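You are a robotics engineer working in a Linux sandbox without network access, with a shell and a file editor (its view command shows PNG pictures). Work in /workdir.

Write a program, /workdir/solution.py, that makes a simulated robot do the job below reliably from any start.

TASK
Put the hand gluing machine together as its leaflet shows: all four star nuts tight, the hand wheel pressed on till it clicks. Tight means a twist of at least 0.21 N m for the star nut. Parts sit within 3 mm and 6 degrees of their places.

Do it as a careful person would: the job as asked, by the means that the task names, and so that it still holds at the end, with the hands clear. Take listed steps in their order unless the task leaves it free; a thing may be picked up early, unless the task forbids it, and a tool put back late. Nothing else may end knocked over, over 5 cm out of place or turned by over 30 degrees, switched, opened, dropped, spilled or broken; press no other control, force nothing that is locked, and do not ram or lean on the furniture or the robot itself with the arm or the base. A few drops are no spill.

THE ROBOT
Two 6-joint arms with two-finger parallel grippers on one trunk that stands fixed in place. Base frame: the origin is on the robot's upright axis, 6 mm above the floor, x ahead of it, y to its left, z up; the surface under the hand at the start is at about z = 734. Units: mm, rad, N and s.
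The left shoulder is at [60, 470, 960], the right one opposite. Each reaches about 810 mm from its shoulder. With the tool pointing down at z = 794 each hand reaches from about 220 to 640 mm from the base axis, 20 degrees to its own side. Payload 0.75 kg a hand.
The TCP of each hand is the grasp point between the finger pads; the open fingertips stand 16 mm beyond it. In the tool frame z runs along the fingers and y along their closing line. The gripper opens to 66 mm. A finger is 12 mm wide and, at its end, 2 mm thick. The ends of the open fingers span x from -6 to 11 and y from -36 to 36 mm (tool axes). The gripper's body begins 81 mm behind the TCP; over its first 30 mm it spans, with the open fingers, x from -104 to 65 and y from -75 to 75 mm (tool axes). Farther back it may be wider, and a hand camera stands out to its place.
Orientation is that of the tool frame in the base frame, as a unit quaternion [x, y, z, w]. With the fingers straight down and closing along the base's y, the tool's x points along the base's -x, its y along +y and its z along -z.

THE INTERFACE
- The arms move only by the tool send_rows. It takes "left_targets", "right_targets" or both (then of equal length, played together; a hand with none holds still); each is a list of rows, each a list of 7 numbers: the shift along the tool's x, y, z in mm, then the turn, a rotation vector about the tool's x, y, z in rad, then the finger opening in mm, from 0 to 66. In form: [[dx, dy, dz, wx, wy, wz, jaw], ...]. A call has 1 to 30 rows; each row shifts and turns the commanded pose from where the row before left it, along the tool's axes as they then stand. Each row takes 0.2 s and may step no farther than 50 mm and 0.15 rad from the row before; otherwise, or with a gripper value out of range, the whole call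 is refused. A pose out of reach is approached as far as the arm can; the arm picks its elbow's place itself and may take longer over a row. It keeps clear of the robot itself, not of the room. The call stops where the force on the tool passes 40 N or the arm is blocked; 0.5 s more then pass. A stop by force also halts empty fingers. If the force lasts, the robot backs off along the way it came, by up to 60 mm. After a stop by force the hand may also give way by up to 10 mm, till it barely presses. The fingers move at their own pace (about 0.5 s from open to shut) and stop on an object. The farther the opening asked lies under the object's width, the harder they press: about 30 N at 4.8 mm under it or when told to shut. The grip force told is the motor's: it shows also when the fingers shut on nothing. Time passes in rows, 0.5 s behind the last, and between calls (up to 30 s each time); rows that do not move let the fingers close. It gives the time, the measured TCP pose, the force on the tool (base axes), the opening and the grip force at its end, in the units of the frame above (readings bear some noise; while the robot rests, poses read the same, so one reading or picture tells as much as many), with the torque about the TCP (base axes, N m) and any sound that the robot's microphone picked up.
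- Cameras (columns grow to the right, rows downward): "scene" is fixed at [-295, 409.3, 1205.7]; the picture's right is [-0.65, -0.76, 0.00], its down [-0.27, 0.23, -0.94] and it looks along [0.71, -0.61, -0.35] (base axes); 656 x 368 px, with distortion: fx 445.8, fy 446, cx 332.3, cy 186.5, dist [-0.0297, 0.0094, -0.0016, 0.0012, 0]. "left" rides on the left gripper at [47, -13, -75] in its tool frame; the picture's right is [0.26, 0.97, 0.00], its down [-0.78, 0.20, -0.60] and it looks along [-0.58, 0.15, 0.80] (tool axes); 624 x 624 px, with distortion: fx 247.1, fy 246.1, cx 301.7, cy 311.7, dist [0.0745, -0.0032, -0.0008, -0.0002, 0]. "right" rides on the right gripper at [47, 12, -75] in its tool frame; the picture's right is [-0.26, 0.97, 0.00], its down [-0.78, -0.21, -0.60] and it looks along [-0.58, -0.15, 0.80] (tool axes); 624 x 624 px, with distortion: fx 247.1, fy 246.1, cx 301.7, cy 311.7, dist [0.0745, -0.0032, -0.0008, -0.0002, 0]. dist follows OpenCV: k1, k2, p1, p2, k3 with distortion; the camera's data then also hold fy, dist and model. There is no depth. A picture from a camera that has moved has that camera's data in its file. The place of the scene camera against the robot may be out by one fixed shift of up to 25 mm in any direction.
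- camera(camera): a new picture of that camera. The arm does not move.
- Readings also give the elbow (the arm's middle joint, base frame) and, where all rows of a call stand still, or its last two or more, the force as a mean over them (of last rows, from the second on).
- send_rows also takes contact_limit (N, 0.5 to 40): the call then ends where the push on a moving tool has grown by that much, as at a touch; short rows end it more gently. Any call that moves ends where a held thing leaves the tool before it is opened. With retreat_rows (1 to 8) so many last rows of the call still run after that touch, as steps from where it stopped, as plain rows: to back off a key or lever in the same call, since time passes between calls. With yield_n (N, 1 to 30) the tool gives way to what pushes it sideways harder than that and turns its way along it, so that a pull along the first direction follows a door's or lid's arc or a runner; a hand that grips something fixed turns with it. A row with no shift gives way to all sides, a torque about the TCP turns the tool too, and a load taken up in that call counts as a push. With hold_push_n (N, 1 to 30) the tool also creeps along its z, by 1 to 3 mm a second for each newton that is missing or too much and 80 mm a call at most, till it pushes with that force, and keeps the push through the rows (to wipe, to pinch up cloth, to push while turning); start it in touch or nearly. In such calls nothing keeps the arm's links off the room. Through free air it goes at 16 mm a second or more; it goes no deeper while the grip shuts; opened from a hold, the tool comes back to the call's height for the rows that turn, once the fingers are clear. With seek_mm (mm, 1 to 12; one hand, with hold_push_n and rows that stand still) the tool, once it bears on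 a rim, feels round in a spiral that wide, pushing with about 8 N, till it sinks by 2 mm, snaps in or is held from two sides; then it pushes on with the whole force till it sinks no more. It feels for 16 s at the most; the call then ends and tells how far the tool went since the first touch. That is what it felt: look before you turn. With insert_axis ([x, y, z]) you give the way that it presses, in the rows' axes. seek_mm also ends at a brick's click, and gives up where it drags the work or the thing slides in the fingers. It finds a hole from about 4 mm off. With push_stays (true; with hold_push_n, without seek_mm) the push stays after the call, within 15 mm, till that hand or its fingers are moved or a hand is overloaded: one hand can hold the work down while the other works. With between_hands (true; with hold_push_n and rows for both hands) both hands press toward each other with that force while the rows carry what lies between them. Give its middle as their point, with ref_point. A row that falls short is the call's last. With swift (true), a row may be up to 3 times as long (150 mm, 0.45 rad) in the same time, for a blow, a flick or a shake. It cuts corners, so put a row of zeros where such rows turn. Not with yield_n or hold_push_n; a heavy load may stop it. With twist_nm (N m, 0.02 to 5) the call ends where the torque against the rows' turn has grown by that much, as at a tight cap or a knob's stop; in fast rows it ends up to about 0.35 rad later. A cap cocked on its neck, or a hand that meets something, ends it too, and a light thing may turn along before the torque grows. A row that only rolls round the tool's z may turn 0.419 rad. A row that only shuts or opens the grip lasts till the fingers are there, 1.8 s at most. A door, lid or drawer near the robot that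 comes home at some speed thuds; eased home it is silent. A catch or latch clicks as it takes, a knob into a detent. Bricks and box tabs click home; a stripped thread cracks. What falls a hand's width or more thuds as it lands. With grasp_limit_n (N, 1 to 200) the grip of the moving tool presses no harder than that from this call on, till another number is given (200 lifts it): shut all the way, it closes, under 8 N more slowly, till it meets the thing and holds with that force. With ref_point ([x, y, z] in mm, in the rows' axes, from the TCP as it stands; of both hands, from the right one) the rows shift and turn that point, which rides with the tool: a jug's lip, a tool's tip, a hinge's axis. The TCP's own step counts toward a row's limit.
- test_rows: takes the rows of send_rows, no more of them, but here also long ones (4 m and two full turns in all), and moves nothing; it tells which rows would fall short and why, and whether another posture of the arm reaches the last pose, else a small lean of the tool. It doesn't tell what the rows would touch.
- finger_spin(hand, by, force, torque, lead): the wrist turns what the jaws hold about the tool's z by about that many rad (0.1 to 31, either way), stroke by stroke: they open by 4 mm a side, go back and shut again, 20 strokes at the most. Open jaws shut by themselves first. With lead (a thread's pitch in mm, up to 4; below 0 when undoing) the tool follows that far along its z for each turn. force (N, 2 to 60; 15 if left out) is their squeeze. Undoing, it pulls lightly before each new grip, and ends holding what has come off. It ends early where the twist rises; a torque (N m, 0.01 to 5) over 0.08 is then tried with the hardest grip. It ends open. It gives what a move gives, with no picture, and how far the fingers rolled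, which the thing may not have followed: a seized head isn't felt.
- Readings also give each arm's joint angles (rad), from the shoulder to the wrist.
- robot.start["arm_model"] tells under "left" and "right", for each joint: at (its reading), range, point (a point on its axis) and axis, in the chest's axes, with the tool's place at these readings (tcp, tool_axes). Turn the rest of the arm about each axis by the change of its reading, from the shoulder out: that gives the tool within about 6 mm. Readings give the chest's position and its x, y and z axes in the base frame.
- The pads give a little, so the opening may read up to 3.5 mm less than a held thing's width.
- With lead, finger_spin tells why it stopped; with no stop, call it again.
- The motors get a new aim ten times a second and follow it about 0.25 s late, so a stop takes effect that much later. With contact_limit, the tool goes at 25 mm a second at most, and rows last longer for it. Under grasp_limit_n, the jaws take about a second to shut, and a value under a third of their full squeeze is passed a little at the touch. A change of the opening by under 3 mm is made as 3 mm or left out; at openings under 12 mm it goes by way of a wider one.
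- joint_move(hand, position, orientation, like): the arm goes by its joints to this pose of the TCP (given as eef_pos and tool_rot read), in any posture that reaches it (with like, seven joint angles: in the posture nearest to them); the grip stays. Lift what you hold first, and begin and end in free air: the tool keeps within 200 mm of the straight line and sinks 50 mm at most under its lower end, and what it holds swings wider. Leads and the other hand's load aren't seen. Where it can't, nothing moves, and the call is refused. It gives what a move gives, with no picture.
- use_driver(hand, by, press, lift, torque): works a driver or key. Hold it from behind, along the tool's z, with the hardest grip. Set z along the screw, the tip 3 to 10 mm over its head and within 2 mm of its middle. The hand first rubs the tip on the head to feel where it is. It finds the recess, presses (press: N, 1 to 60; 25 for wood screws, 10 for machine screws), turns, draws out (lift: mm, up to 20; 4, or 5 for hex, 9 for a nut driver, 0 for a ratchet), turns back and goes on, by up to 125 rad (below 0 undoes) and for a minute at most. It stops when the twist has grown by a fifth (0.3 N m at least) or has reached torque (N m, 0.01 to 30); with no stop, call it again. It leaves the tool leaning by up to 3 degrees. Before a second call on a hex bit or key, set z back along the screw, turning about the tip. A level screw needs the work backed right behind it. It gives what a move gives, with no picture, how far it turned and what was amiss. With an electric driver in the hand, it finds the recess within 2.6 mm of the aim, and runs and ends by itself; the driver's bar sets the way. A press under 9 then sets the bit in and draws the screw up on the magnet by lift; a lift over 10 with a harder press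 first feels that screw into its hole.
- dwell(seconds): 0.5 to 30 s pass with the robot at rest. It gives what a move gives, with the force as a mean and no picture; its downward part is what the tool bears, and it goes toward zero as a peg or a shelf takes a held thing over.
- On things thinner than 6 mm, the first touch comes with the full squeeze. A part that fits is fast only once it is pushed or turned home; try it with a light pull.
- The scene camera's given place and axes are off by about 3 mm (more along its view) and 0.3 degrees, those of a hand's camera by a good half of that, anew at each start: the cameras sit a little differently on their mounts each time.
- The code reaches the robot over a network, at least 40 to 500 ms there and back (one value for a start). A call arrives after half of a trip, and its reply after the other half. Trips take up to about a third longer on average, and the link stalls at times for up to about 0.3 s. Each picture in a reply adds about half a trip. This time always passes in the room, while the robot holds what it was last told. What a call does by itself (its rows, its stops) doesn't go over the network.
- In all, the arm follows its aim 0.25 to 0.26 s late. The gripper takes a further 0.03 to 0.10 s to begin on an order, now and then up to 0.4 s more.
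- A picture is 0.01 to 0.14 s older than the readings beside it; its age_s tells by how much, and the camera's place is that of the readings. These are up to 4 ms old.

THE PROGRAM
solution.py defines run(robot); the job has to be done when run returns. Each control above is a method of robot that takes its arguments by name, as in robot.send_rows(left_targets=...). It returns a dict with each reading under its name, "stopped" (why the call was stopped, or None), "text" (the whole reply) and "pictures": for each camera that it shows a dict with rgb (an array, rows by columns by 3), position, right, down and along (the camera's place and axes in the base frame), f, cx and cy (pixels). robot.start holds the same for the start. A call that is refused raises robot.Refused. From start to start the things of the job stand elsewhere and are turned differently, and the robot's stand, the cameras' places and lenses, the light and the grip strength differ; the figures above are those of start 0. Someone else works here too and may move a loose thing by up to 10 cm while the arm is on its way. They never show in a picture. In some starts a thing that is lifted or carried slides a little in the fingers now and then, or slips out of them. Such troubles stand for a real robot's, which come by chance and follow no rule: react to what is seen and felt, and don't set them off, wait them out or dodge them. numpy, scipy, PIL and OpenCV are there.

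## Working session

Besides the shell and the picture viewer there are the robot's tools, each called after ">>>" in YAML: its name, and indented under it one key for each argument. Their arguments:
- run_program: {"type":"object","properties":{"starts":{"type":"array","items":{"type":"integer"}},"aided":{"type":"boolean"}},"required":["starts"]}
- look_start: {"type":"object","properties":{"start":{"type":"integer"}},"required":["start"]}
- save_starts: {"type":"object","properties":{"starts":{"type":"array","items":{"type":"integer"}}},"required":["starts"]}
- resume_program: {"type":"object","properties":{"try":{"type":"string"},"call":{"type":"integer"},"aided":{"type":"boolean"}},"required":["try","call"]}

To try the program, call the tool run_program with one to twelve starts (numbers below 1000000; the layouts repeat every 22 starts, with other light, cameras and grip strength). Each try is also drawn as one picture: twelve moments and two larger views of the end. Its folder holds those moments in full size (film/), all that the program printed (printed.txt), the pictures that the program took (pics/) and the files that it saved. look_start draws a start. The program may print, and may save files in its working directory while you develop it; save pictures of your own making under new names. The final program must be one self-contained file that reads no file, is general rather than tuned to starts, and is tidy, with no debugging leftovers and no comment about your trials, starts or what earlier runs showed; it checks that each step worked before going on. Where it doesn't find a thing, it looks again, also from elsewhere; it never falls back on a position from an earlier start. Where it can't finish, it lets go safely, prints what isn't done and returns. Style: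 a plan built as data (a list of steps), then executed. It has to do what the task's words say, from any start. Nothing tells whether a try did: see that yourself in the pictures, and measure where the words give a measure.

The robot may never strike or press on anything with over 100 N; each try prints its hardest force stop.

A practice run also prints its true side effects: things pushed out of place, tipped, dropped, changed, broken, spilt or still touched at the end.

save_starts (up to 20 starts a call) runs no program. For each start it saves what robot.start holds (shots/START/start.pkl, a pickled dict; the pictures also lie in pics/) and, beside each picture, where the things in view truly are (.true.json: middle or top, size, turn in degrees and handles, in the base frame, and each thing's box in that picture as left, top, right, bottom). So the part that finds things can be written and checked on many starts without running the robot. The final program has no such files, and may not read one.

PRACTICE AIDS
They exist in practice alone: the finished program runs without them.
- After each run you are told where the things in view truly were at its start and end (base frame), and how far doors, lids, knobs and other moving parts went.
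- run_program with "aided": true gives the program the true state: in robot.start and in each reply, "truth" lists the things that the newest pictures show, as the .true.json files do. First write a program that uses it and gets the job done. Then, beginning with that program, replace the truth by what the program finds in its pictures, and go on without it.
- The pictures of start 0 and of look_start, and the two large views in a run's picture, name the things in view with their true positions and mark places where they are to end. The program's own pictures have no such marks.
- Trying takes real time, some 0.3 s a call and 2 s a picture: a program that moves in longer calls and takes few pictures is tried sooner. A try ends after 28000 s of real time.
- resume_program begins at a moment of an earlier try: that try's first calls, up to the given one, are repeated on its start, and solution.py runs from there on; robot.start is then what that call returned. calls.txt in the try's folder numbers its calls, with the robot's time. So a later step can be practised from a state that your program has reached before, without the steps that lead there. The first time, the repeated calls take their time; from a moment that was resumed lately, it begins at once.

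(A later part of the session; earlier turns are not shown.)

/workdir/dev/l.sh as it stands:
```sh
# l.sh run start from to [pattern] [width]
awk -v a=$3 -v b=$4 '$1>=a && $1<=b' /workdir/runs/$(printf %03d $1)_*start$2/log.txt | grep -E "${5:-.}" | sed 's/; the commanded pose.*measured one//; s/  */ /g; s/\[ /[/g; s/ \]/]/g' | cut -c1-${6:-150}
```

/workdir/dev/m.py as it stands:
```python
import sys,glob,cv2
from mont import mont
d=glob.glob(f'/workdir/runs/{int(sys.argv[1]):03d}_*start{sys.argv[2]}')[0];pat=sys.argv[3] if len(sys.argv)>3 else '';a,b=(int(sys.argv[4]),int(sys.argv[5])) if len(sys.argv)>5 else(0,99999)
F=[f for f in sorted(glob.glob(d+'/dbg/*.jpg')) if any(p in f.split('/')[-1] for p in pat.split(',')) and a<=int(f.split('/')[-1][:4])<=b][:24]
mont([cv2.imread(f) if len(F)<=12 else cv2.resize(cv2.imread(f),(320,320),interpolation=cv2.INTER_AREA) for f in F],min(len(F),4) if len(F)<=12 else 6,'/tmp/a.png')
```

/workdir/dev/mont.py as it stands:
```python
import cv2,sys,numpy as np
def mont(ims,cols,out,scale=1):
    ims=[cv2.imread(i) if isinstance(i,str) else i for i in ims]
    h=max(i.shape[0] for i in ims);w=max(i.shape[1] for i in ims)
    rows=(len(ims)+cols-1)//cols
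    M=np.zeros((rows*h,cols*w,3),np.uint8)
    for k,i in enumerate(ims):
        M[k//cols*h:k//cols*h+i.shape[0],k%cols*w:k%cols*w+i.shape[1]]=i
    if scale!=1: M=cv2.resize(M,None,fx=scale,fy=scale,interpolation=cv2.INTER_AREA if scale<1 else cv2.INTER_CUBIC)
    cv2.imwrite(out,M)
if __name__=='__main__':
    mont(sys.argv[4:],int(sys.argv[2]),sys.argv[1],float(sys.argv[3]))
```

>>> run_program:
  starts: [12,13,14,15,16,17,19,20,21,0,3,4]
  aided: true

```text
start 12: the program ran to its end; ended at 2593 s after 1468 calls; force stops 0; side effects: none; picture: runs/024_start12/film.png
truly, at the start (base frame, mm): small glue trough middle [331.0, -110.0, 758.0], turned -81.0 degrees; steel glue roller middle [592.0, -233.0, 767.0], turned 98.0 degrees; rubber top roller middle [590.0, -306.0, 767.0], turned 98.0 degrees; bearing block middle [417.0, 26.0, 760.0], turned -76.0 degrees; bearing block middle [564.0, 71.0, 760.0], turned -36.0 degrees; pressure pad middle [308.0, 23.0, 754.0], turned -95.0 degrees; rubber spring middle [359.0, 37.0, 748.0], turned 159.0 degrees; bridge bar middle [539.0, 230.0, 745.0], turned 8.0 degrees; bearing block middle [434.0, 118.0, 760.0], turned -109.0 degrees; bearing block middle [524.0, 144.0, 760.0], turned -101.0 degrees; pressure pad middle [229.0, 252.0, 754.0], turned 54.0 degrees; rubber spring middle [442.0, -237.0, 748.0], turned -111.0 degrees; bridge bar middle [435.0, 253.0, 745.0], turned 11.0 degrees; feed plate middle [341.0, 194.0, 761.0], turned 2.0 degrees; stripper comb middle [498.0, -419.0, 761.0], turned 4.0 degrees; star nut middle [478.0, 34.0, 749.0], turned 142.0 degrees
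truly, at the end (base frame, mm): small glue trough middle [453.0, -104.0, 770.0], turned -78.0 degrees; steel glue roller middle [457.0, -114.0, 799.0], turned 12.0 degrees; rubber top roller middle [454.0, -103.0, 840.0], turned -168.0 degrees; bearing block middle [437.0, -21.0, 827.0], turned 102.0 degrees; bearing block middle [471.0, -185.0, 827.0], turned 102.0 degrees; pressure pad middle [437.0, -21.0, 861.0], turned -78.0 degrees; rubber spring middle [437.0, -21.0, 873.0], turned 159.0 degrees; bridge bar middle [471.0, -187.0, 887.0], turned 102.0 degrees; bearing block middle [471.0, -186.0, 786.0], turned -78.0 degrees; bearing block middle [437.0, -21.0, 786.0], turned -78.0 degrees; pressure pad middle [471.0, -185.0, 861.0], turned 102.0 degrees; rubber spring middle [471.0, -186.0, 873.0], turned 168.0 degrees; bridge bar middle [437.0, -22.0, 887.0], turned 102.0 degrees; feed plate middle [406.0, -114.0, 822.0], turned -79.0 degrees; star nut middle [442.0, -192.0, 901.0], turned -160.0 degrees; star nut middle [499.0, -180.0, 901.0], turned 7.0 degrees
hand wheel clicked onto the shaft: the hand wheel did not click
hand wheel clicked onto the shaft: the hand wheel did not click
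hand wheel clicked onto the shaft: the hand wheel did not click
hand wheel clicked onto the shaft: the hand wheel did not click
hand wheel clicked onto the shaft: the hand wheel did not click
hand wheel clicked onto the shaft: the hand wheel did not click
hand wheel clicked onto the shaft: the hand wheel did not click
hand wheel clicked onto the shaft: the hand wheel did not click
hand wheel clicked onto the shaft: the hand wheel did not click
hand wheel clicked onto the shaft: the hand wheel did not click
Stopping: too many tries
Not done: hand wheel clicked onto the shaft

start 13: the program ran to its end; ended at 460 s after 269 calls; force stops 0; side effects: none; picture: runs/024_start13/film.png
truly, at the start (base frame, mm): small glue trough middle [388.0, -102.0, 759.0], turned -83.0 degrees; steel glue roller middle [598.0, -208.0, 768.0], turned 101.0 degrees; rubber top roller middle [599.0, -281.0, 768.0], turned 101.0 degrees; bearing block middle [499.0, 81.0, 762.0], turned -80.0 degrees; bearing block middle [573.0, 94.0, 762.0], turned -62.0 degrees; pressure pad middle [310.0, -107.0, 755.0], turned -109.0 degrees; rubber spring middle [253.0, 241.0, 749.0], turned 55.0 degrees; bridge bar middle [653.0, 69.0, 746.0], turned -154.0 degrees; bearing block middle [454.0, 126.0, 762.0], turned -86.0 degrees; bearing block middle [586.0, 194.0, 762.0], turned -90.0 degrees; pressure pad middle [623.0, -88.0, 755.0], turned 134.0 degrees; rubber spring middle [338.0, 47.0, 749.0], turned -80.0 degrees; bridge bar middle [628.0, 279.0, 746.0], turned -51.0 degrees; feed plate middle [382.0, 218.0, 762.0], turned 8.0 degrees; stripper comb middle [653.0, -376.0, 762.0], turned -23.0 degrees; star nut middle [599.0, 10.0, 750.0], turned -161.0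 degrees
truly, at the end (base frame, mm): small glue trough middle [500.0, -89.0, 771.0], turned -82.0 degrees; steel glue roller middle [312.0, -15.0, 761.0], turned -126.0 degrees; rubber top roller middle [591.0, -287.0, 768.0], turned 103.0 degrees; bearing block middle [499.0, 81.0, 762.0], turned -80.0 degrees; bearing block middle [573.0, 94.0, 762.0], turned -62.0 degrees; pressure pad middle [310.0, -107.0, 755.0], turned -109.0 degrees; rubber spring middle [253.0, 241.0, 749.0], turned 55.0 degrees; bridge bar middle [653.0, 69.0, 746.0], turned -154.0 degrees; bearing block middle [489.0, -6.0, 788.0], turned -82.0 degrees; bearing block middle [512.0, -172.0, 788.0], turned 98.0 degrees; rubber spring middle [338.0, 47.0, 749.0], turned -80.0 degrees; bridge bar middle [628.0, 279.0, 746.0], turned -51.0 degrees; feed plate middle [382.0, 218.0, 762.0], turned 8.0 degrees; stripper comb middle [653.0, -376.0, 762.0], turned -23.0 degrees; star nut middle [599.0, 10.0, 750.0], turned -161.0 degrees; star nut middle [315.0, 108.0, 750.0], turned -92.0 degrees
steel roller in the lower blocks: the right arm was stopped: stopped in row 5 (right hand): the arm was blocked; the commanded pose is now the measured one
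steel roller in the lower blocks: the right arm was stopped: stopped in row 6 (right hand): the arm was blocked; the commanded pose is now the measured one
steel roller in the lower blocks: the right arm was stopped: stopped in row 6 (right hand): the arm was blocked; the commanded pose is now the measured one
steel roller in the lower blocks: the right arm was stopped: stopped in row 5 (right hand): the arm was blocked; the commanded pose is now the measured one
steel roller in the lower blocks: the right arm was stopped: stopped in row 5 (right hand): the arm was blocked; the commanded pose is now the measured one
steel roller in the lower blocks: the right arm was stopped: stopped in row 5 (right hand): the arm was blocked; the commanded pose is now the measured one
steel roller in the lower blocks: the right arm was stopped: stopped in row 5 (right hand): the arm was blocked; the commanded pose is now the measured one
steel roller in the lower blocks: the right arm was stopped: stopped in row 5 (right hand): the arm was blocked; the commanded pose is now the measured one
steel roller in the lower blocks: the right arm was stopped: stopped in row 6 (right hand): the arm was blocked; the commanded pose is now the measured one
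steel roller in the lower blocks: the right arm was stopped: stopped in row 6 (right hand): the arm was blocked; the commanded pose is now the measured one
Stopping: too many tries
Not done: steel roller in the lower blocks
Not done: bearing block high in the left slot
Not done: bearing block high in the right slot
Not done: rubber roller in the upper blocks
Not done: pressure pad in the left slot
Not done: pressure pad in the right slot
Not done: rubber spring on the left pad
Not done: rubber spring on the right pad
Not done: bridge bar on the left studs
Not done: bridge bar on the right studs
Not done: star nut tight on the rear left stud
Not done: star nut tight on the front left stud
Not done: star nut tight on the rear right stud
Not done: star nut tight on the front right stud
Not done: stripper comb on the rear pins
Not done: feed plate on the front pins
Not done: hand wheel clicked onto the shaft

start 14: the program ran to its end; ended at 1897 s after 1028 calls; force stops 0; side effects: none; picture: runs/024_start14/film.png
truly, at the start (base frame, mm): small glue trough middle [315.0, -280.0, 763.0], turned -103.0 degrees; steel glue roller middle [475.0, -459.0, 772.0], turned 79.0 degrees; rubber top roller middle [449.0, -528.0, 772.0], turned 79.0 degrees; bearing block middle [484.0, -164.0, 765.0], turned -103.0 degrees; bearing block middle [603.0, -175.0, 765.0], turned -86.0 degrees; pressure pad middle [464.0, -105.0, 758.0], turned -18.0 degrees; rubber spring middle [534.0, -299.0, 753.0], turned 98.0 degrees; bridge bar middle [582.0, -26.0, 750.0], turned -72.0 degrees; bearing block middle [399.0, -100.0, 765.0], turned -113.0 degrees; bearing block middle [529.0, -86.0, 765.0], turned -86.0 degrees; pressure pad middle [424.0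, -161.0, 758.0], turned -108.0 degrees; rubber spring middle [568.0, -261.0, 753.0], turned 153.0 degrees; bridge bar middle [433.0, 106.0, 750.0], turned -108.0 degrees; feed plate middle [334.0, 2.0, 766.0], turned 17.0 degrees; stripper comb middle [359.0, -629.0, 766.0], turned -12.0 degrees; star nut middle [339.0, -161.0, 754.0], turned 53.0 degrees
truly, at the end (base frame, mm): small glue trough middle [440.0, -301.0, 775.0], turned -99.0 degrees; steel glue roller middle [439.0, -311.0, 804.0], turned -9.0 degrees; rubber top roller middle [441.0, -301.0, 844.0], turned 171.0 degrees; bearing block middle [427.0, -383.0, 831.0], turned 81.0 degrees; bearing block middle [455.0, -216.0, 831.0], turned -100.0 degrees; pressure pad middle [455.0, -217.0, 865.0], turned -100.0 degrees; rubber spring middle [426.0, -383.0, 878.0], turned -83.0 degrees; bridge bar middle [455.0, -216.0, 892.0], turned -99.0 degrees; bearing block middle [455.0, -216.0, 791.0], turned 80.0 degrees; bearing block middle [427.0, -382.0, 791.0], turned 81.0 degrees; pressure pad middle [426.0, -383.0, 865.0], turned -100.0 degrees; rubber spring middle [454.0, -216.0, 878.0], turned 134.0 degrees; bridge bar middle [428.0, -382.0, 892.0], turned 80.0 degrees; feed plate middle [393.0, -291.0, 827.0], turned -100.0 degrees; stripper comb middle [489.0, -307.0, 827.0], turned 81.0 degrees; star nut middle [484.0, -222.0, 906.0], turned -65.0 degrees
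star nut tight on the rear right stud: the star nut was missed by the fingers
star nut tight on the rear right stud: the star nut was missed by the fingers
hand wheel clicked onto the shaft: the hand wheel is not where it was
The machine is put together.

start 15: the program ran to its end; ended at 1852 s after 1154 calls; force stops 0; side effects: none; picture: runs/024_start15/film.png
truly, at the start (base frame, mm): small glue trough middle [369.0, -179.0, 754.0], turned -87.0 degrees; steel glue roller middle [551.0, -395.0, 763.0], turned 85.0 degrees; rubber top roller middle [532.0, -466.0, 763.0], turned 85.0 degrees; bearing block middle [496.0, -89.0, 756.0], turned -94.0 degrees; bearing block middle [607.0, -72.0, 756.0], turned -100.0 degrees; pressure pad middle [646.0, -234.0, 749.0], turned -143.0 degrees; rubber spring middle [427.0, -91.0, 744.0], turned 22.0 degrees; bridge bar middle [542.0, 23.0, 741.0], turned -108.0 degrees; bearing block middle [525.0, -36.0, 756.0], turned -73.0 degrees; bearing block middle [645.0, -23.0, 756.0], turned -80.0 degrees; pressure pad middle [593.0, -181.0, 749.0], turned 178.0 degrees; rubber spring middle [353.0, -340.0, 744.0], turned 49.0 degrees; bridge bar middle [584.0, 99.0, 741.0], turned 61.0 degrees; feed plate middle [383.0, 60.0, 757.0], turned -3.0 degrees; stripper comb middle [495.0, -581.0, 757.0], turned -5.0 degrees; star nut middle [288.0, -166.0, 745.0], turned -93.0 degrees
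truly, at the end (base frame, mm): small glue trough middle [483.0, -246.0, 766.0], turned -89.0 degrees; steel glue roller middle [483.0, -258.0, 795.0], turned 1.0 degrees; rubber top roller middle [484.0, -247.0, 835.0], turned -179.0 degrees; bearing block middle [482.0, -162.0, 823.0], turned -89.0 degrees; bearing block middle [484.0, -331.0, 782.0], turned -89.0 degrees; pressure pad middle [482.0, -162.0, 856.0], turned 91.0 degrees; bridge bar middle [485.0, -331.0, 883.0], turned 90.0 degrees; bearing block middle [482.0, -162.0, 782.0], turned -89.0 degrees; bearing block middle [485.0, -331.0, 823.0], turned -89.0 degrees; pressure pad middle [484.0, -331.0, 856.0], turned 91.0 degrees; rubber spring middle [481.0, -162.0, 869.0], turned 1.0 degrees; bridge bar middle [482.0, -164.0, 883.0], turned -89.0 degrees; feed plate middle [435.0, -247.0, 818.0], turned -89.0 degrees; stripper comb middle [532.0, -247.0, 818.0], turned 91.0 degrees; star nut middle [513.0, -330.0, 897.0], turned 150.0 degrees; star nut middle [453.0, -163.0, 897.0], turned 92.0 degrees
rubber spring on the left pad: the rubber spring is not where it was
bridge bar on the left studs: the right arm was stopped: stopped in row 6 (right hand): the held thing left the tool; the commanded pose is now the measured one
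The machine is put together.

start 16: the program ran to its end; ended at 1949 s after 1151 calls; force stops 0; side effects: none; picture: runs/024_start16/film.png
truly, at the start (base frame, mm): small glue trough middle [628.0, -169.0, 759.0], turned -71.0 degrees; steel glue roller middle [588.0, -387.0, 768.0], turned 89.0 degrees; rubber top roller middle [574.0, -459.0, 768.0], turned 89.0 degrees; bearing block middle [405.0, -35.0, 761.0], turned -99.0 degrees; bearing block middle [553.0, -48.0, 761.0], turned -56.0 degrees; pressure pad middle [373.0, -240.0, 755.0], turned -16.0 degrees; rubber spring middle [421.0, -100.0, 749.0], turned 46.0 degrees; bridge bar middle [608.0, 117.0, 746.0], turned 131.0 degrees; bearing block middle [482.0, 42.0, 761.0], turned -47.0 degrees; bearing block middle [608.0, 8.0, 761.0], turned -51.0 degrees; pressure pad middle [284.0, -140.0, 755.0], turned -30.0 degrees; rubber spring middle [541.0, 86.0, 749.0], turned -104.0 degrees; bridge bar middle [324.0, 135.0, 746.0], turned -68.0 degrees; feed plate middle [351.0, 65.0, 762.0], turned 12.0 degrees; stripper comb middle [617.0, -552.0, 762.0], turned 16.0 degrees; star nut middle [295.0, -214.0, 750.0], turned -68.0 degrees
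truly, at the end (base frame, mm): small glue trough middle [481.0, -230.0, 771.0], turned 97.0 degrees; steel glue roller middle [483.0, -242.0, 800.0], turned 7.0 degrees; rubber top roller middle [482.0, -232.0, 841.0], turned -173.0 degrees; bearing block middle [471.0, -147.0, 787.0], turned 97.0 degrees; bearing block middle [492.0, -315.0, 787.0], turned -83.0 degrees; pressure pad middle [492.0, -315.0, 862.0], turned 97.0 degrees; rubber spring middle [470.0, -147.0, 874.0], turned 116.0 degrees; bridge bar middle [492.0, -314.0, 888.0], turned 97.0 degrees; bearing block middle [471.0, -148.0, 828.0], turned -83.0 degrees; bearing block middle [492.0, -315.0, 828.0], turned -83.0 degrees; pressure pad middle [471.0, -147.0, 862.0], turned -83.0 degrees; rubber spring middle [492.0, -315.0, 874.0], turned -76.0 degrees; bridge bar middle [472.0, -147.0, 888.0], turned -83.0 degrees; feed plate middle [434.0, -238.0, 823.0], turned -82.0 degrees; stripper comb middle [530.0, -224.0, 823.0], turned 98.0 degrees; star nut middle [500.0, -144.0, 902.0], turned -165.0 degrees
bearing block high in the left slot: the bearing block stuck on its way in
bridge bar on the right studs: the bridge bar is not where it was
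The machine is put together.

start 17: the program ran to its end; ended at 2080 s after 1055 calls; force stops 0; side effects: none; picture: runs/024_start17/film.png
truly, at the start (base frame, mm): small glue trough middle [261.0, -222.0, 753.0], turned -124.0 degrees; steel glue roller middle [500.0, -427.0, 762.0], turned 75.0 degrees; rubber top roller middle [470.0, -493.0, 762.0], turned 75.0 degrees; bearing block middle [394.0, -35.0, 755.0], turned -128.0 degrees; bearing block middle [443.0, -99.0, 755.0], turned -79.0 degrees; pressure pad middle [434.0, 116.0, 749.0], turned -9.0 degrees; rubber spring middle [262.0, -347.0, 743.0], turned 39.0 degrees; bridge bar middle [587.0, 69.0, 740.0], turned 163.0 degrees; bearing block middle [574.0, -95.0, 755.0], turned -91.0 degrees; bearing block middle [497.0, 21.0, 755.0], turned -75.0 degrees; pressure pad middle [246.0, -84.0, 749.0], turned -9.0 degrees; rubber spring middle [302.0, -50.0, 743.0], turned -99.0 degrees; bridge bar middle [556.0, -196.0, 740.0], turned 84.0 degrees; feed plate middle [299.0, 79.0, 756.0], turned -21.0 degrees; stripper comb middle [441.0, -589.0, 756.0], turned -24.0 degrees; star nut middle [327.0, -117.0, 744.0], turned -139.0 degrees
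truly, at the end (base frame, mm): small glue trough middle [405.0, -243.0, 765.0], turned 80.0 degrees; steel glue roller middle [402.0, -252.0, 794.0], turned -10.0 degrees; rubber top roller middle [406.0, -240.0, 835.0], turned 170.0 degrees; bearing block middle [419.0, -158.0, 781.0], turned 80.0 degrees; bearing block middle [390.0, -324.0, 822.0], turned 80.0 degrees; pressure pad middle [419.0, -159.0, 856.0], turned -100.0 degrees; rubber spring middle [420.0, -159.0, 868.0], turned -118.0 degrees; bridge bar middle [390.0, -323.0, 882.0], turned -100.0 degrees; bearing block middle [390.0, -324.0, 781.0], turned -100.0 degrees; bearing block middle [420.0, -158.0, 822.0], turned -100.0 degrees; pressure pad middle [390.0, -324.0, 856.0], turned -100.0 degrees; rubber spring middle [390.0, -325.0, 868.0], turned -100.0 degrees; bridge bar middle [420.0, -160.0, 882.0], turned 80.0 degrees; feed plate middle [357.0, -233.0, 817.0], turned -101.0 degrees; stripper comb middle [453.0, -250.0, 817.0], turned 80.0 degrees; star nut middle [419.0, -329.0, 896.0], turned 142.0 degrees
bearing block low in the left slot: the bearing block is not where it was
bridge bar on the right studs: the bridge bar was missed by the fingers
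bridge bar on the right studs: the left arm was stopped: stopped in row 6 (left hand): the held thing left the tool; the commanded pose is now the measured one
The machine is put together.

start 19: the program ran to its end; ended at 1952 s after 1140 calls; force stops 0; side effects: none; picture: runs/024_start19/film.png
truly, at the start (base frame, mm): small glue trough middle [272.0, -209.0, 765.0], turned -69.0 degrees; steel glue roller middle [470.0, -319.0, 774.0], turned 101.0 degrees; rubber top roller middle [471.0, -392.0, 774.0], turned 101.0 degrees; bearing block middle [312.0, -25.0, 767.0], turned -92.0 degrees; bearing block middle [565.0, -44.0, 767.0], turned -104.0 degrees; pressure pad middle [299.0, -76.0, 760.0], turned -45.0 degrees; rubber spring middle [531.0, -190.0, 755.0], turned 0.0 degrees; bridge bar middle [498.0, 75.0, 752.0], turned -101.0 degrees; bearing block middle [509.0, -35.0, 767.0], turned -108.0 degrees; bearing block middle [440.0, 5.0, 767.0], turned -103.0 degrees; pressure pad middle [379.0, -36.0, 760.0], turned -62.0 degrees; rubber spring middle [565.0, -155.0, 755.0], turned 27.0 degrees; bridge bar middle [515.0, 188.0, 752.0], turned 94.0 degrees; feed plate middle [332.0, 151.0, 768.0], turned -27.0 degrees; stripper comb middle [512.0, -493.0, 768.0], turned 14.0 degrees; star nut middle [306.0, 41.0, 756.0], turned 22.0 degrees
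truly, at the end (base frame, mm): small glue trough middle [410.0, -178.0, 777.0], turned -90.0 degrees; steel glue roller middle [411.0, -188.0, 806.0], turned -180.0 degrees; rubber top roller middle [411.0, -178.0, 846.0], turned -180.0 degrees; bearing block middle [411.0, -261.0, 834.0], turned 90.0 degrees; pressure pad middle [411.0, -92.0, 867.0], turned -90.0 degrees; rubber spring middle [410.0, -93.0, 880.0], turned 1.0 degrees; bridge bar middle [411.0, -261.0, 894.0], turned 90.0 degrees; bearing block middle [410.0, -92.0, 834.0], turned -90.0 degrees; bearing block middle [410.0, -261.0, 793.0], turned 90.0 degrees; pressure pad middle [410.0, -261.0, 867.0], turned 90.0 degrees; rubber spring middle [410.0, -262.0, 880.0], turned 145.0 degrees; bridge bar middle [411.0, -92.0, 894.0], turned -90.0 degrees; feed plate middle [363.0, -176.0, 829.0], turned -90.0 degrees; stripper comb middle [459.0, -177.0, 829.0], turned 89.0 degrees; star nut middle [382.0, -93.0, 908.0], turned -11.0 degrees; star nut middle [382.0, -261.0, 908.0], turned 88.0 degrees
bearing block low in the left slot: the bearing block is not where it was
trough between its locators: the trough does not sit right
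The machine is put together.

start 20: the program ran to its end; ended at 1770 s after 1031 calls; force stops 0; side effects: none; picture: runs/024_start20/film.png
truly, at the start (base frame, mm): small glue trough middle [293.0, -307.0, 766.0], turned -68.0 degrees; steel glue roller middle [520.0, -395.0, 775.0], turned 85.0 degrees; rubber top roller middle [501.0, -466.0, 775.0], turned 85.0 degrees; bearing block middle [450.0, -65.0, 768.0], turned -74.0 degrees; bearing block middle [610.0, -157.0, 768.0], turned -75.0 degrees; pressure pad middle [614.0, -62.0, 762.0], turned -51.0 degrees; rubber spring middle [509.0, -104.0, 756.0], turned -120.0 degrees; bridge bar middle [299.0, -172.0, 753.0], turned -1.0 degrees; bearing block middle [405.0, 9.0, 768.0], turned -73.0 degrees; bearing block middle [538.0, 4.0, 768.0], turned -55.0 degrees; pressure pad middle [546.0, -164.0, 762.0], turned 3.0 degrees; rubber spring middle [503.0, -48.0, 756.0], turned -155.0 degrees; bridge bar middle [625.0, 127.0, 753.0], turned 48.0 degrees; feed plate middle [379.0, 99.0, 769.0], turned -27.0 degrees; stripper comb middle [516.0, -564.0, 769.0], turned 3.0 degrees; star nut middle [346.0, -74.0, 757.0], turned -112.0 degrees
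truly, at the end (base frame, mm): small glue trough middle [432.0, -246.0, 778.0], turned -86.0 degrees; steel glue roller middle [433.0, -257.0, 807.0], turned 3.0 degrees; rubber top roller middle [433.0, -246.0, 848.0], turned -177.0 degrees; bearing block middle [438.0, -330.0, 794.0], turned 94.0 degrees; bearing block middle [428.0, -161.0, 835.0], turned -86.0 degrees; pressure pad middle [427.0, -162.0, 869.0], turned -86.0 degrees; rubber spring middle [437.0, -330.0, 881.0], turned -33.0 degrees; bridge bar middle [428.0, -162.0, 895.0], turned -87.0 degrees; bearing block middle [427.0, -161.0, 794.0], turned 94.0 degrees; bearing block middle [438.0, -329.0, 835.0], turned -87.0 degrees; pressure pad middle [437.0, -330.0, 869.0], turned -87.0 degrees; rubber spring middle [428.0, -162.0, 881.0], turned 146.0 degrees; bridge bar middle [439.0, -329.0, 895.0], turned 94.0 degrees; feed plate middle [384.0, -248.0, 830.0], turned -87.0 degrees; stripper comb middle [481.0, -242.0, 830.0], turned 94.0 degrees; star nut middle [398.0, -164.0, 909.0], turned 92.0 degrees
bearing block low in the right slot: the bearing block is not where it was
The machine is put together.

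start 21: the program ran to its end; ended at 3456 s after 1602 calls; force stops 1, the hardest at 40 N; side effects: none; picture: runs/024_start21/film.png
truly, at the start (base frame, mm): small glue trough middle [355.0, -348.0, 766.0], turned -73.0 degrees; steel glue roller middle [553.0, -444.0, 775.0], turned 113.0 degrees; rubber top roller middle [569.0, -516.0, 775.0], turned 113.0 degrees; bearing block middle [467.0, -165.0, 768.0], turned -103.0 degrees; bearing block middle [613.0, -160.0, 768.0], turned -64.0 degrees; pressure pad middle [624.0, -213.0, 761.0], turned 84.0 degrees; rubber spring middle [678.0, -254.0, 756.0], turned 180.0 degrees; bridge bar middle [665.0, -111.0, 753.0], turned -177.0 degrees; bearing block middle [437.0, -94.0, 768.0], turned -99.0 degrees; bearing block middle [555.0, -179.0, 768.0], turned -91.0 degrees; pressure pad middle [317.0, -80.0, 761.0], turned 94.0 degrees; rubber spring middle [528.0, 26.0, 756.0], turned -17.0 degrees; bridge bar middle [569.0, -48.0, 753.0], turned 47.0 degrees; feed plate middle [377.0, -8.0, 769.0], turned 10.0 degrees; stripper comb middle [633.0, -636.0, 769.0], turned 2.0 degrees; star nut middle [346.0, -136.0, 757.0], turned -69.0 degrees
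truly, at the end (base frame, mm): small glue trough middle [500.0, -313.0, 778.0], turned -82.0 degrees; steel glue roller middle [502.0, -325.0, 807.0], turned -172.0 degrees; rubber top roller middle [501.0, -316.0, 848.0], turned -172.0 degrees; bearing block middle [512.0, -398.0, 794.0], turned 98.0 degrees; bearing block middle [488.0, -231.0, 835.0], turned -82.0 degrees; pressure pad middle [512.0, -397.0, 869.0], turned 98.0 degrees; rubber spring middle [487.0, -231.0, 881.0], turned 154.0 degrees; bridge bar middle [710.0, -46.0, 753.0], turned -180.0 degrees; bearing block middle [487.0, -231.0, 794.0], turned -81.0 degrees; bearing block middle [513.0, -398.0, 835.0], turned -82.0 degrees; pressure pad middle [487.0, -231.0, 869.0], turned -82.0 degrees; rubber spring middle [511.0, -397.0, 881.0], turned -49.0 degrees; bridge bar middle [489.0, -231.0, 895.0], turned -82.0 degrees; feed plate middle [377.0, -8.0, 769.0], turned 10.0 degrees; stripper comb middle [633.0, -636.0, 769.0], turned 2.0 degrees; star nut middle [346.0, -136.0, 757.0], turned -69.0 degrees
rubber spring on the left pad: the rubber spring is not where it was
bridge bar on the right studs: the bridge bar was missed by the fingers
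bridge bar on the right studs: the bridge bar was missed by the fingers
bridge bar on the right studs: the bridge bar was not found
bridge bar on the right studs: the bridge bar was not found
bridge bar on the right studs: the bridge bar was not found
bridge bar on the right studs: the bridge bar was not found
bridge bar on the right studs: the bridge bar was not found
/workdir/src/f_find.py:67: RuntimeWarning: invalid value encountered in divide
  self.shares = votes / (0.7 * (votes + bare) + 0.3 * seen + 0.05)
bridge bar on the right studs: Probabilities contain NaN
Traceback (most recent call last):
  File "/workdir/src/i_job.py", line 242, in carry_out
    self.recover()
    ~~~~~~~~~~~~^^
  File "/workdir/src/i_job.py", line 233, in recover
    self.bench.things.append(self.search(self.bench.missing[0]))
                             ~~~~~~~~~~~^^^^^^^^^^^^^^^^^^^^^^^
  File "/workdir/src/i_job.py", line 76, in search
    place, score = bench.find_again(thing, self.look_at(spot, 5), spot, self.rng)
                   ~~~~~~~~~~~~~~~~^^^^^^^^^^^^^^^^^^^^^^^^^^^^^^^^^^^^^^^^^^^^^^
  File "/workdir/src/f_find.py", line 329, in find_again
    places[:, :3, 3] = rng.choice(points, len(places), p=odds / odds.sum()) - places[:, :3, :3] @ shape.middle
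                       ~~~~~~~~~~^^^^^^^^^^^^^^^^^^^^^^^^^^^^^^^^^^^^^^^^^^
  File "numpy/random/_generator.pyx", line 890, in numpy.random._generator.Generator.choice
ValueError: Probabilities contain NaN
bridge bar on the right studs: the bridge bar was not found
bridge bar on the right studs: there is no free way for the arm
Stopping: too many tries
Not done: bridge bar on the right studs
Not done: star nut tight on the rear left stud
Not done: star nut tight on the front left stud
Not done: star nut tight on the rear right stud
Not done: star nut tight on the front right stud
Not done: stripper comb on the rear pins
Not done: feed plate on the front pins
Not done: hand wheel clicked onto the shaft

start 0: the program ran to its end; ended at 1798 s after 1035 calls; force stops 0; side effects: none; picture: runs/024_start0/film.png
truly, at the start (base frame, mm): small glue trough middle [253.0, -154.0, 752.0], turned -89.0 degrees; steel glue roller middle [471.0, -359.0, 761.0], turned 100.0 degrees; rubber top roller middle [470.0, -432.0, 761.0], turned 100.0 degrees; bearing block middle [394.0, -8.0, 755.0], turned -94.0 degrees; bearing block middle [572.0, -104.0, 755.0], turned -90.0 degrees; pressure pad middle [334.0, -38.0, 748.0], turned -22.0 degrees; rubber spring middle [456.0, 169.0, 742.0], turned 130.0 degrees; bridge bar middle [565.0, 107.0, 739.0], turned 112.0 degrees; bearing block middle [514.0, -41.0, 755.0], turned -104.0 degrees; bearing block middle [459.0, -65.0, 755.0], turned -93.0 degrees; pressure pad middle [389.0, -80.0, 748.0], turned -114.0 degrees; rubber spring middle [309.0, 57.0, 742.0], turned 25.0 degrees; bridge bar middle [336.0, 192.0, 739.0], turned 73.0 degrees; feed plate middle [385.0, 108.0, 755.0], turned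 -5.0 degrees; stripper comb middle [399.0, -542.0, 755.0], turned -29.0 degrees; star nut middle [330.0, -99.0, 743.0], turned 52.0 degrees
truly, at the end (base frame, mm): small glue trough middle [425.0, -214.0, 764.0], turned 86.0 degrees; steel glue roller middle [424.0, -225.0, 793.0], turned 176.0 degrees; rubber top roller middle [425.0, -213.0, 834.0], turned 176.0 degrees; bearing block middle [431.0, -129.0, 781.0], turned 86.0 degrees; bearing block middle [418.0, -297.0, 781.0], turned -95.0 degrees; pressure pad middle [432.0, -129.0, 855.0], turned -95.0 degrees; rubber spring middle [418.0, -298.0, 868.0], turned -79.0 degrees; bridge bar middle [418.0, -297.0, 881.0], turned -95.0 degrees; bearing block middle [431.0, -129.0, 821.0], turned -94.0 degrees; bearing block middle [419.0, -297.0, 821.0], turned 86.0 degrees; pressure pad middle [418.0, -297.0, 855.0], turned -95.0 degrees; rubber spring middle [431.0, -129.0, 868.0], turned -44.0 degrees; bridge bar middle [432.0, -129.0, 881.0], turned -95.0 degrees; feed plate middle [377.0, -209.0, 816.0], turned -95.0 degrees; stripper comb middle [473.0, -217.0, 816.0], turned 85.0 degrees; star nut middle [389.0, -295.0, 895.0], turned -17.0 degrees
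The machine is put together.

start 3: the program ran to its end; ended at 2507 s after 1532 calls; force stops 0; side effects: none; picture: runs/024_start3/film.png
truly, at the start (base frame, mm): small glue trough middle [255.0, -189.0, 764.0], turned -92.0 degrees; steel glue roller middle [434.0, -316.0, 773.0], turned 77.0 degrees; rubber top roller middle [405.0, -383.0, 773.0], turned 77.0 degrees; bearing block middle [486.0, 6.0, 766.0], turned -95.0 degrees; bearing block middle [551.0, 5.0, 766.0], turned -103.0 degrees; pressure pad middle [371.0, 107.0, 759.0], turned -159.0 degrees; rubber spring middle [612.0, 140.0, 754.0], turned 83.0 degrees; bridge bar middle [543.0, 143.0, 751.0], turned 135.0 degrees; bearing block middle [469.0, 74.0, 766.0], turned -111.0 degrees; bearing block middle [609.0, 40.0, 766.0], turned -95.0 degrees; pressure pad middle [598.0, -31.0, 759.0], turned -102.0 degrees; rubber spring middle [546.0, -34.0, 754.0], turned -119.0 degrees; bridge bar middle [456.0, 241.0, 751.0], turned -100.0 degrees; feed plate middle [428.0, 172.0, 767.0], turned -2.0 degrees; stripper comb middle [444.0, -486.0, 767.0], turned 0.0 degrees; star nut middle [418.0, 3.0, 755.0], turned 67.0 degrees
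truly, at the end (base frame, mm): small glue trough middle [440.0, -161.0, 776.0], turned 80.0 degrees; steel glue roller middle [437.0, -172.0, 805.0], turned 170.0 degrees; rubber top roller middle [440.0, -161.0, 845.0], turned 170.0 degrees; bearing block middle [424.0, -244.0, 792.0], turned 79.0 degrees; bearing block middle [455.0, -78.0, 833.0], turned -101.0 degrees; bridge bar middle [425.0, -243.0, 893.0], turned -101.0 degrees; bearing block middle [455.0, -78.0, 792.0], turned -101.0 degrees; bearing block middle [424.0, -243.0, 833.0], turned 80.0 degrees; pressure pad middle [424.0, -244.0, 866.0], turned 79.0 degrees; rubber spring middle [424.0, -244.0, 879.0], turned -83.0 degrees; bridge bar middle [455.0, -78.0, 893.0], turned 80.0 degrees; feed plate middle [392.0, -153.0, 828.0], turned -100.0 degrees; stripper comb middle [487.0, -170.0, 828.0], turned 79.0 degrees; star nut middle [395.0, -239.0, 907.0], turned 119.0 degrees; star nut middle [452.0, -249.0, 907.0], turned -15.0 degrees; star nut middle [483.0, -84.0, 907.0], turned -65.0 degrees
bearing block high in the left slot: the left arm was stopped: stopped in row 1 (left hand): the held thing left the tool; the commanded pose is now the measured one
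rubber spring on the left pad: the rubber spring is not where it was
rubber spring on the right pad: the rubber spring is not where it was
The machine is put together.

start 4: the program ran to its end; ended at 2007 s after 1157 calls; force stops 0; side effects: none; picture: runs/024_start4/film.png
truly, at the start (base frame, mm): small glue trough middle [300.0, -214.0, 757.0], turned -89.0 degrees; steel glue roller middle [545.0, -394.0, 766.0], turned 86.0 degrees; rubber top roller middle [527.0, -464.0, 766.0], turned 86.0 degrees; bearing block middle [442.0, -73.0, 759.0], turned -66.0 degrees; bearing block middle [514.0, -90.0, 759.0], turned -125.0 degrees; pressure pad middle [583.0, -247.0, 752.0], turned 168.0 degrees; rubber spring middle [391.0, -124.0, 747.0], turned 161.0 degrees; bridge bar middle [597.0, 20.0, 744.0], turned -110.0 degrees; bearing block middle [461.0, 39.0, 759.0], turned -114.0 degrees; bearing block middle [636.0, -71.0, 759.0], turned -99.0 degrees; pressure pad middle [340.0, 44.0, 752.0], turned -33.0 degrees; rubber spring middle [567.0, -104.0, 747.0], turned -11.0 degrees; bridge bar middle [596.0, 135.0, 744.0], turned 36.0 degrees; feed plate middle [455.0, 113.0, 760.0], turned -8.0 degrees; stripper comb middle [445.0, -537.0, 760.0], turned -13.0 degrees; star nut middle [311.0, -96.0, 748.0], turned -77.0 degrees
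truly, at the end (base frame, mm): small glue trough middle [465.0, -221.0, 769.0], turned 79.0 degrees; steel glue roller middle [464.0, -232.0, 798.0], turned -11.0 degrees; rubber top roller middle [466.0, -222.0, 838.0], turned 169.0 degrees; bearing block middle [482.0, -138.0, 826.0], turned -101.0 degrees; bearing block middle [450.0, -303.0, 785.0], turned -101.0 degrees; pressure pad middle [451.0, -303.0, 859.0], turned -101.0 degrees; rubber spring middle [482.0, -138.0, 872.0], turned 167.0 degrees; bridge bar middle [451.0, -304.0, 886.0], turned 79.0 degrees; bearing block middle [483.0, -138.0, 785.0], turned 79.0 degrees; bearing block middle [450.0, -303.0, 826.0], turned -101.0 degrees; pressure pad middle [482.0, -138.0, 859.0], turned -101.0 degrees; rubber spring middle [450.0, -302.0, 872.0], turned -20.0 degrees; bridge bar middle [482.0, -138.0, 886.0], turned 79.0 degrees; feed plate middle [419.0, -211.0, 821.0], turned -101.0 degrees; stripper comb middle [514.0, -230.0, 821.0], turned 79.0 degrees; star nut middle [511.0, -144.0, 900.0], turned -171.0 degrees
The machine is put together.
```

```bash
cd /workdir/dev; cp -r ../src ../old/src_c8; bash l.sh 24 12 0 9999 "MOVE|DRIVE|SEAT|TROUBLE|STOP|SEARCH" 130 | grep -A12 "MOVE hand wheel" | head -30; for s in 14 15 16 17 19 20 0 3 4; do echo == $s; bash l.sh 24 $s 0 9999 "hand wheel|press " 110 | grep -v -E "guess|measure" | awk '/press/{l=$0;next}{if(l)print l;l="";print}'; done
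```

```text
1299 MOVE hand wheel clicked onto the shaft right cost 1.7 drop 4 [0. -1.2 13.4 15.7 -15.7 89.] t 2337.9
1325 SEAT hand wheel [0.1 -3.3 -0.5 -0. -0. 0.1] 0.76
1325 DRIVE hand wheel right cost 3.6 drop 3.3 [0. -20. 14.6 42.9 -42.9 82.4]
1347 TROUBLE the hand wheel did not click
1350 SEAT hand wheel [1.4 -1.4 -0.2 1.4 -0. 1.2] 0.68
1350 DRIVE hand wheel right cost 3.6 drop 1.4 [0. -25.1 7.2 42.9 42.9 -82.4]
1360 TROUBLE the hand wheel did not click
1363 SEAT hand wheel [1.2 0.1 -0.9 1.2 -0. 1.3] 0.75
1363 DRIVE hand wheel right cost 5.1 drop -0.1 [0. -25.1 7.2 42.9 42.9 -82.4]
1373 TROUBLE the hand wheel did not click
1376 SEAT hand wheel [1.1 0.1 -0.9 1. -0. 1.3] 0.74
1376 DRIVE hand wheel right cost 5.1 drop -0.1 [0. -20. 14.6 42.9 -42.9 82.4]
1386 TROUBLE the hand wheel did not click
== 14
 954 MOVE hand wheel None right cost 2.5 drop 0 [0. -0.4 -9.2 -116.4 116.4 20.5] t 1771.9
 975 TROUBLE the hand wheel is not where it was
 988 SEARCH hand wheel [379.4 -97.6 768.3] [394.1 -84.2 776.8] [-5.7 0. 8.2] 0.77 0.57
 988 MOVE hand wheel clicked onto the shaft right cost 0.8 drop 4 [0. 0.4 9.2 15.7 -15.7 89.] t 1832.7
1013 SEAT hand wheel [0.1 -3.8 -0.3 0.2 0. 0.2] 0.73
1013 DRIVE hand wheel right cost 3.6 drop 3.8 [0. -20. 14.6 42.9 -42.9 82.4]
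1023 press 16 [3.9 -0.3 -1.2] [1.1, -20.3, -3.0] True
1027 SEAT hand wheel [0.3 1.3 0.7 -0. -0. 0.6] 0.77
== 15
1100 MOVE hand wheel clicked onto the shaft right cost 1.4 drop 4 [0. -0.5 11.5 15.7 -15.7 89.] t 1784.5
1135 SEAT hand wheel [-0.2 -2. -0.6 0.8 -0. -0.6] 0.75
1135 DRIVE hand wheel right cost 3.6 drop 2.0 [0. -20. 14.6 42.9 -42.9 82.4]
1149 press 24 [0.5 -0. -3.9] [3.9, -20.1, -2.6] True
1153 SEAT hand wheel [-0.3 1.3 0.4 0.1 -0. -0.1] 0.76
== 16
1106 MOVE hand wheel clicked onto the shaft right cost 1.7 drop 4 [0. -1.2 13.4 15.7 -15.7 89.] t 1888.8
1131 SEAT hand wheel [0.3 -3.2 -0.7 0.2 0. 0.7] 0.76
1131 DRIVE hand wheel right cost 3.6 drop 3.2 [0. -20. 14.6 42.9 -42.9 82.4]
1145 press 28 [5. 0. -1.3] [8.8, -20.1, -3.0] True
1149 SEAT hand wheel [-0.2 0.4 -0.2 0.1 0. -0.1] 0.80
== 17
1014 MOVE hand wheel clicked onto the shaft right cost 1.7 drop 4 [0. -1.2 13.4 15.7 -15.7 89.] t 2010.1
1039 SEAT hand wheel [-0.4 -4.3 -0.3 0. -0. 0.3] 0.75
1039 DRIVE hand wheel right cost 3.6 drop 4.3 [0. -25.1 7.2 42.9 42.9 -82.4]
1049 press 12 [4.6 1.1 -2.6] [0.6, -19.1, -1.6] True
1053 SEAT hand wheel [-0.4 0.7 1. 0.1 -0. -0.5] 0.78
== 19
1076 MOVE hand wheel None right cost 2.2 drop 0 [0. 4.9 -7.8 -122. -122. -10.7] t 1870.4
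1095 MOVE hand wheel clicked onto the shaft right cost 0.8 drop 4 [0. 0.4 9.2 15.7 -15.7 89.] t 1894.8
1124 SEAT hand wheel [-0.4 -1.9 -0.2 0.7 0. -0.5] 0.71
1124 DRIVE hand wheel right cost 3.6 drop 1.9 [0. -20. 14.6 42.9 -42.9 82.4]
1135 press 20 [9. 0.2 -3.2] [-3.5, -21.8, 2.6] True
1139 SEAT hand wheel [0. 1.2 0.7 0.3 -0. -0.] 0.72
== 20
 992 MOVE hand wheel clicked onto the shaft right cost 1.7 drop 4 [0. -1.2 13.4 15.7 -15.7 89.] t 1713.0
1016 SEAT hand wheel [-0. -2.8 -0.3 0.5 0. 0.4] 0.72
1016 DRIVE hand wheel right cost 3.6 drop 2.8 [0. -20. 14.6 42.9 -42.9 82.4]
1026 press 20 [4.8 -0.6 -1.4] [6.7, -19.6, -4.0] True
1030 SEAT hand wheel [0.1 1.2 0.8 0.2 0. -0.] 0.70
== 0
 994 MOVE hand wheel clicked onto the shaft right cost 1.7 drop 4 [0. -1.2 13.4 15.7 -15.7 89.] t 1741.0
1017 SEAT hand wheel [0.3 -2.3 -0.2 0.6 0. 0.7] 0.70
1017 DRIVE hand wheel right cost 3.6 drop 2.3 [0. -20. 14.6 42.9 -42.9 82.4]
1029 press 16 [5.8 -0.1 -1.7] [2.7, -19.0, -3.8] True
1033 SEAT hand wheel [0.2 1. 0.8 0.3 -0. -0.5] 0.70
== 3
1494 MOVE hand wheel clicked onto the shaft right cost 1.7 drop 4 [0. -1.2 13.4 15.7 -15.7 89.] t 2399.5
1518 SEAT hand wheel [0.3 -4.8 -0.3 0.9 -0. -0.6] 0.68
1518 DRIVE hand wheel right cost 3.6 drop 4.8 [0. -20. 14.6 42.9 -42.9 82.4]
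1526 press 12 [5.8 0.2 -3.7] [-5.8, -17.3, 3.0] True
1530 SEAT hand wheel [0.2 0.4 -0.1 0.2 -0. -0.2] 0.72
== 4
1118 MOVE hand wheel clicked onto the shaft right cost 2.1 drop 4 [0. -1.2 13.4 15.7 -15.7 89.] t 1944.1
1142 SEAT hand wheel [-0.2 -3.4 -0.4 0.7 0. -0.4] 0.69
1142 DRIVE hand wheel right cost 3.6 drop 3.4 [0. -20. 14.6 42.9 -42.9 82.4]
1152 press 16 [4.7 -0.4 -2.7] [-7.6, -17.5, 1.3] True
1156 SEAT hand wheel [0.6 1.3 0.6 0.2 -0. 0.3] 0.71
```

```bash
cd /workdir/dev && bash l.sh 24 12 1310 1375 "press|insert|hear|snap|click" 190;  bash l.sh 24 12 1376 1475 "press|hear|snap" 190 | tail -14; ls ../runs/024_start12/dbg | tail -32 | tr '\n' ' '; rm -f /tmp/a.png; python m.py 24 12 seat 1320 1480
```

```text
1320 insert 0 lag 1.0 at 19.6 [1.4 -19.6 0.6 0. -0. -0.1]
1321 insert 0 lag -0.3 at 3.3 [-0.8 -3.3 0.5 0.1 0.2 0.1]
1331 press 0 [0.1 -2.5 -1.6] [6.6, -0.6, -3.5] False
1332 press 4 [0.2 -2.3 -2.1] [7.1, -3.4, -3.5] False
1333 press 8 [1.3 -2.2 -2.8] [7.0, -6.2, -3.3] False
1334 press 12 [2.7 -2.1 -3.3] [8.5, -8.0, -4.0] False
1335 press 16 [3.2 -2. -3.1] [8.6, -11.0, -3.2] False
1336 press 20 [3.7 -1.9 -3.5] [8.3, -12.9, -3.1] False
1337 press 24 [5.1 -1.6 -4.1] [7.8, -16.2, -3.1] False
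1338 press 28 [6.4 -1.5 -4.5] [7.7, -18.8, -2.3] False
1339 press 32 [7.5 -0.2 -4.6] [6.7, -19.5, -1.8] False
1340 press 36 [8.6 -0.1 -4.5] [-1.6, -23.8, 0.6] False
1341 press 40 [9.4 -0.1 -4.4] [-2.2, -24.7, 3.5] False
1342 press 44 [10.1 -0.2 -4.1] [-5.2, -27.6, 5.6] False
1343 press 48 [10.6 -0.3 -4.1] [-4.7, -32.4, 8.0] False
1344 press 52 [11. -0.3 -4.3] [-8.7, -34.3, 9.1] False
1347 TROUBLE the hand wheel did not click
1360 TROUBLE the hand wheel did not click
1373 TROUBLE the hand wheel did not click
1318_frame.jpg 1318_inhand.jpg 1325_frame.jpg 1325_seat.jpg 1328_frame.jpg 1350_frame.jpg 1350_seat.jpg 1353_frame.jpg 1363_frame.jpg 1363_seat.jpg 1366_frame.jpg 1376_frame.jpg 1376_seat.jpg 1379_frame.jpg 1389_frame.jpg 1389_seat.jpg 1392_frame.jpg 1402_frame.jpg 1402_seat.jpg 1405_frame.jpg 1415_frame.jpg 1415_seat.jpg 1418_frame.jpg 1428_frame.jpg 1428_seat.jpg 1431_frame.jpg 1441_frame.jpg 1441_seat.jpg 1444_frame.jpg 1454_frame.jpg 1454_seat.jpg 1457_frame.jpg 
```

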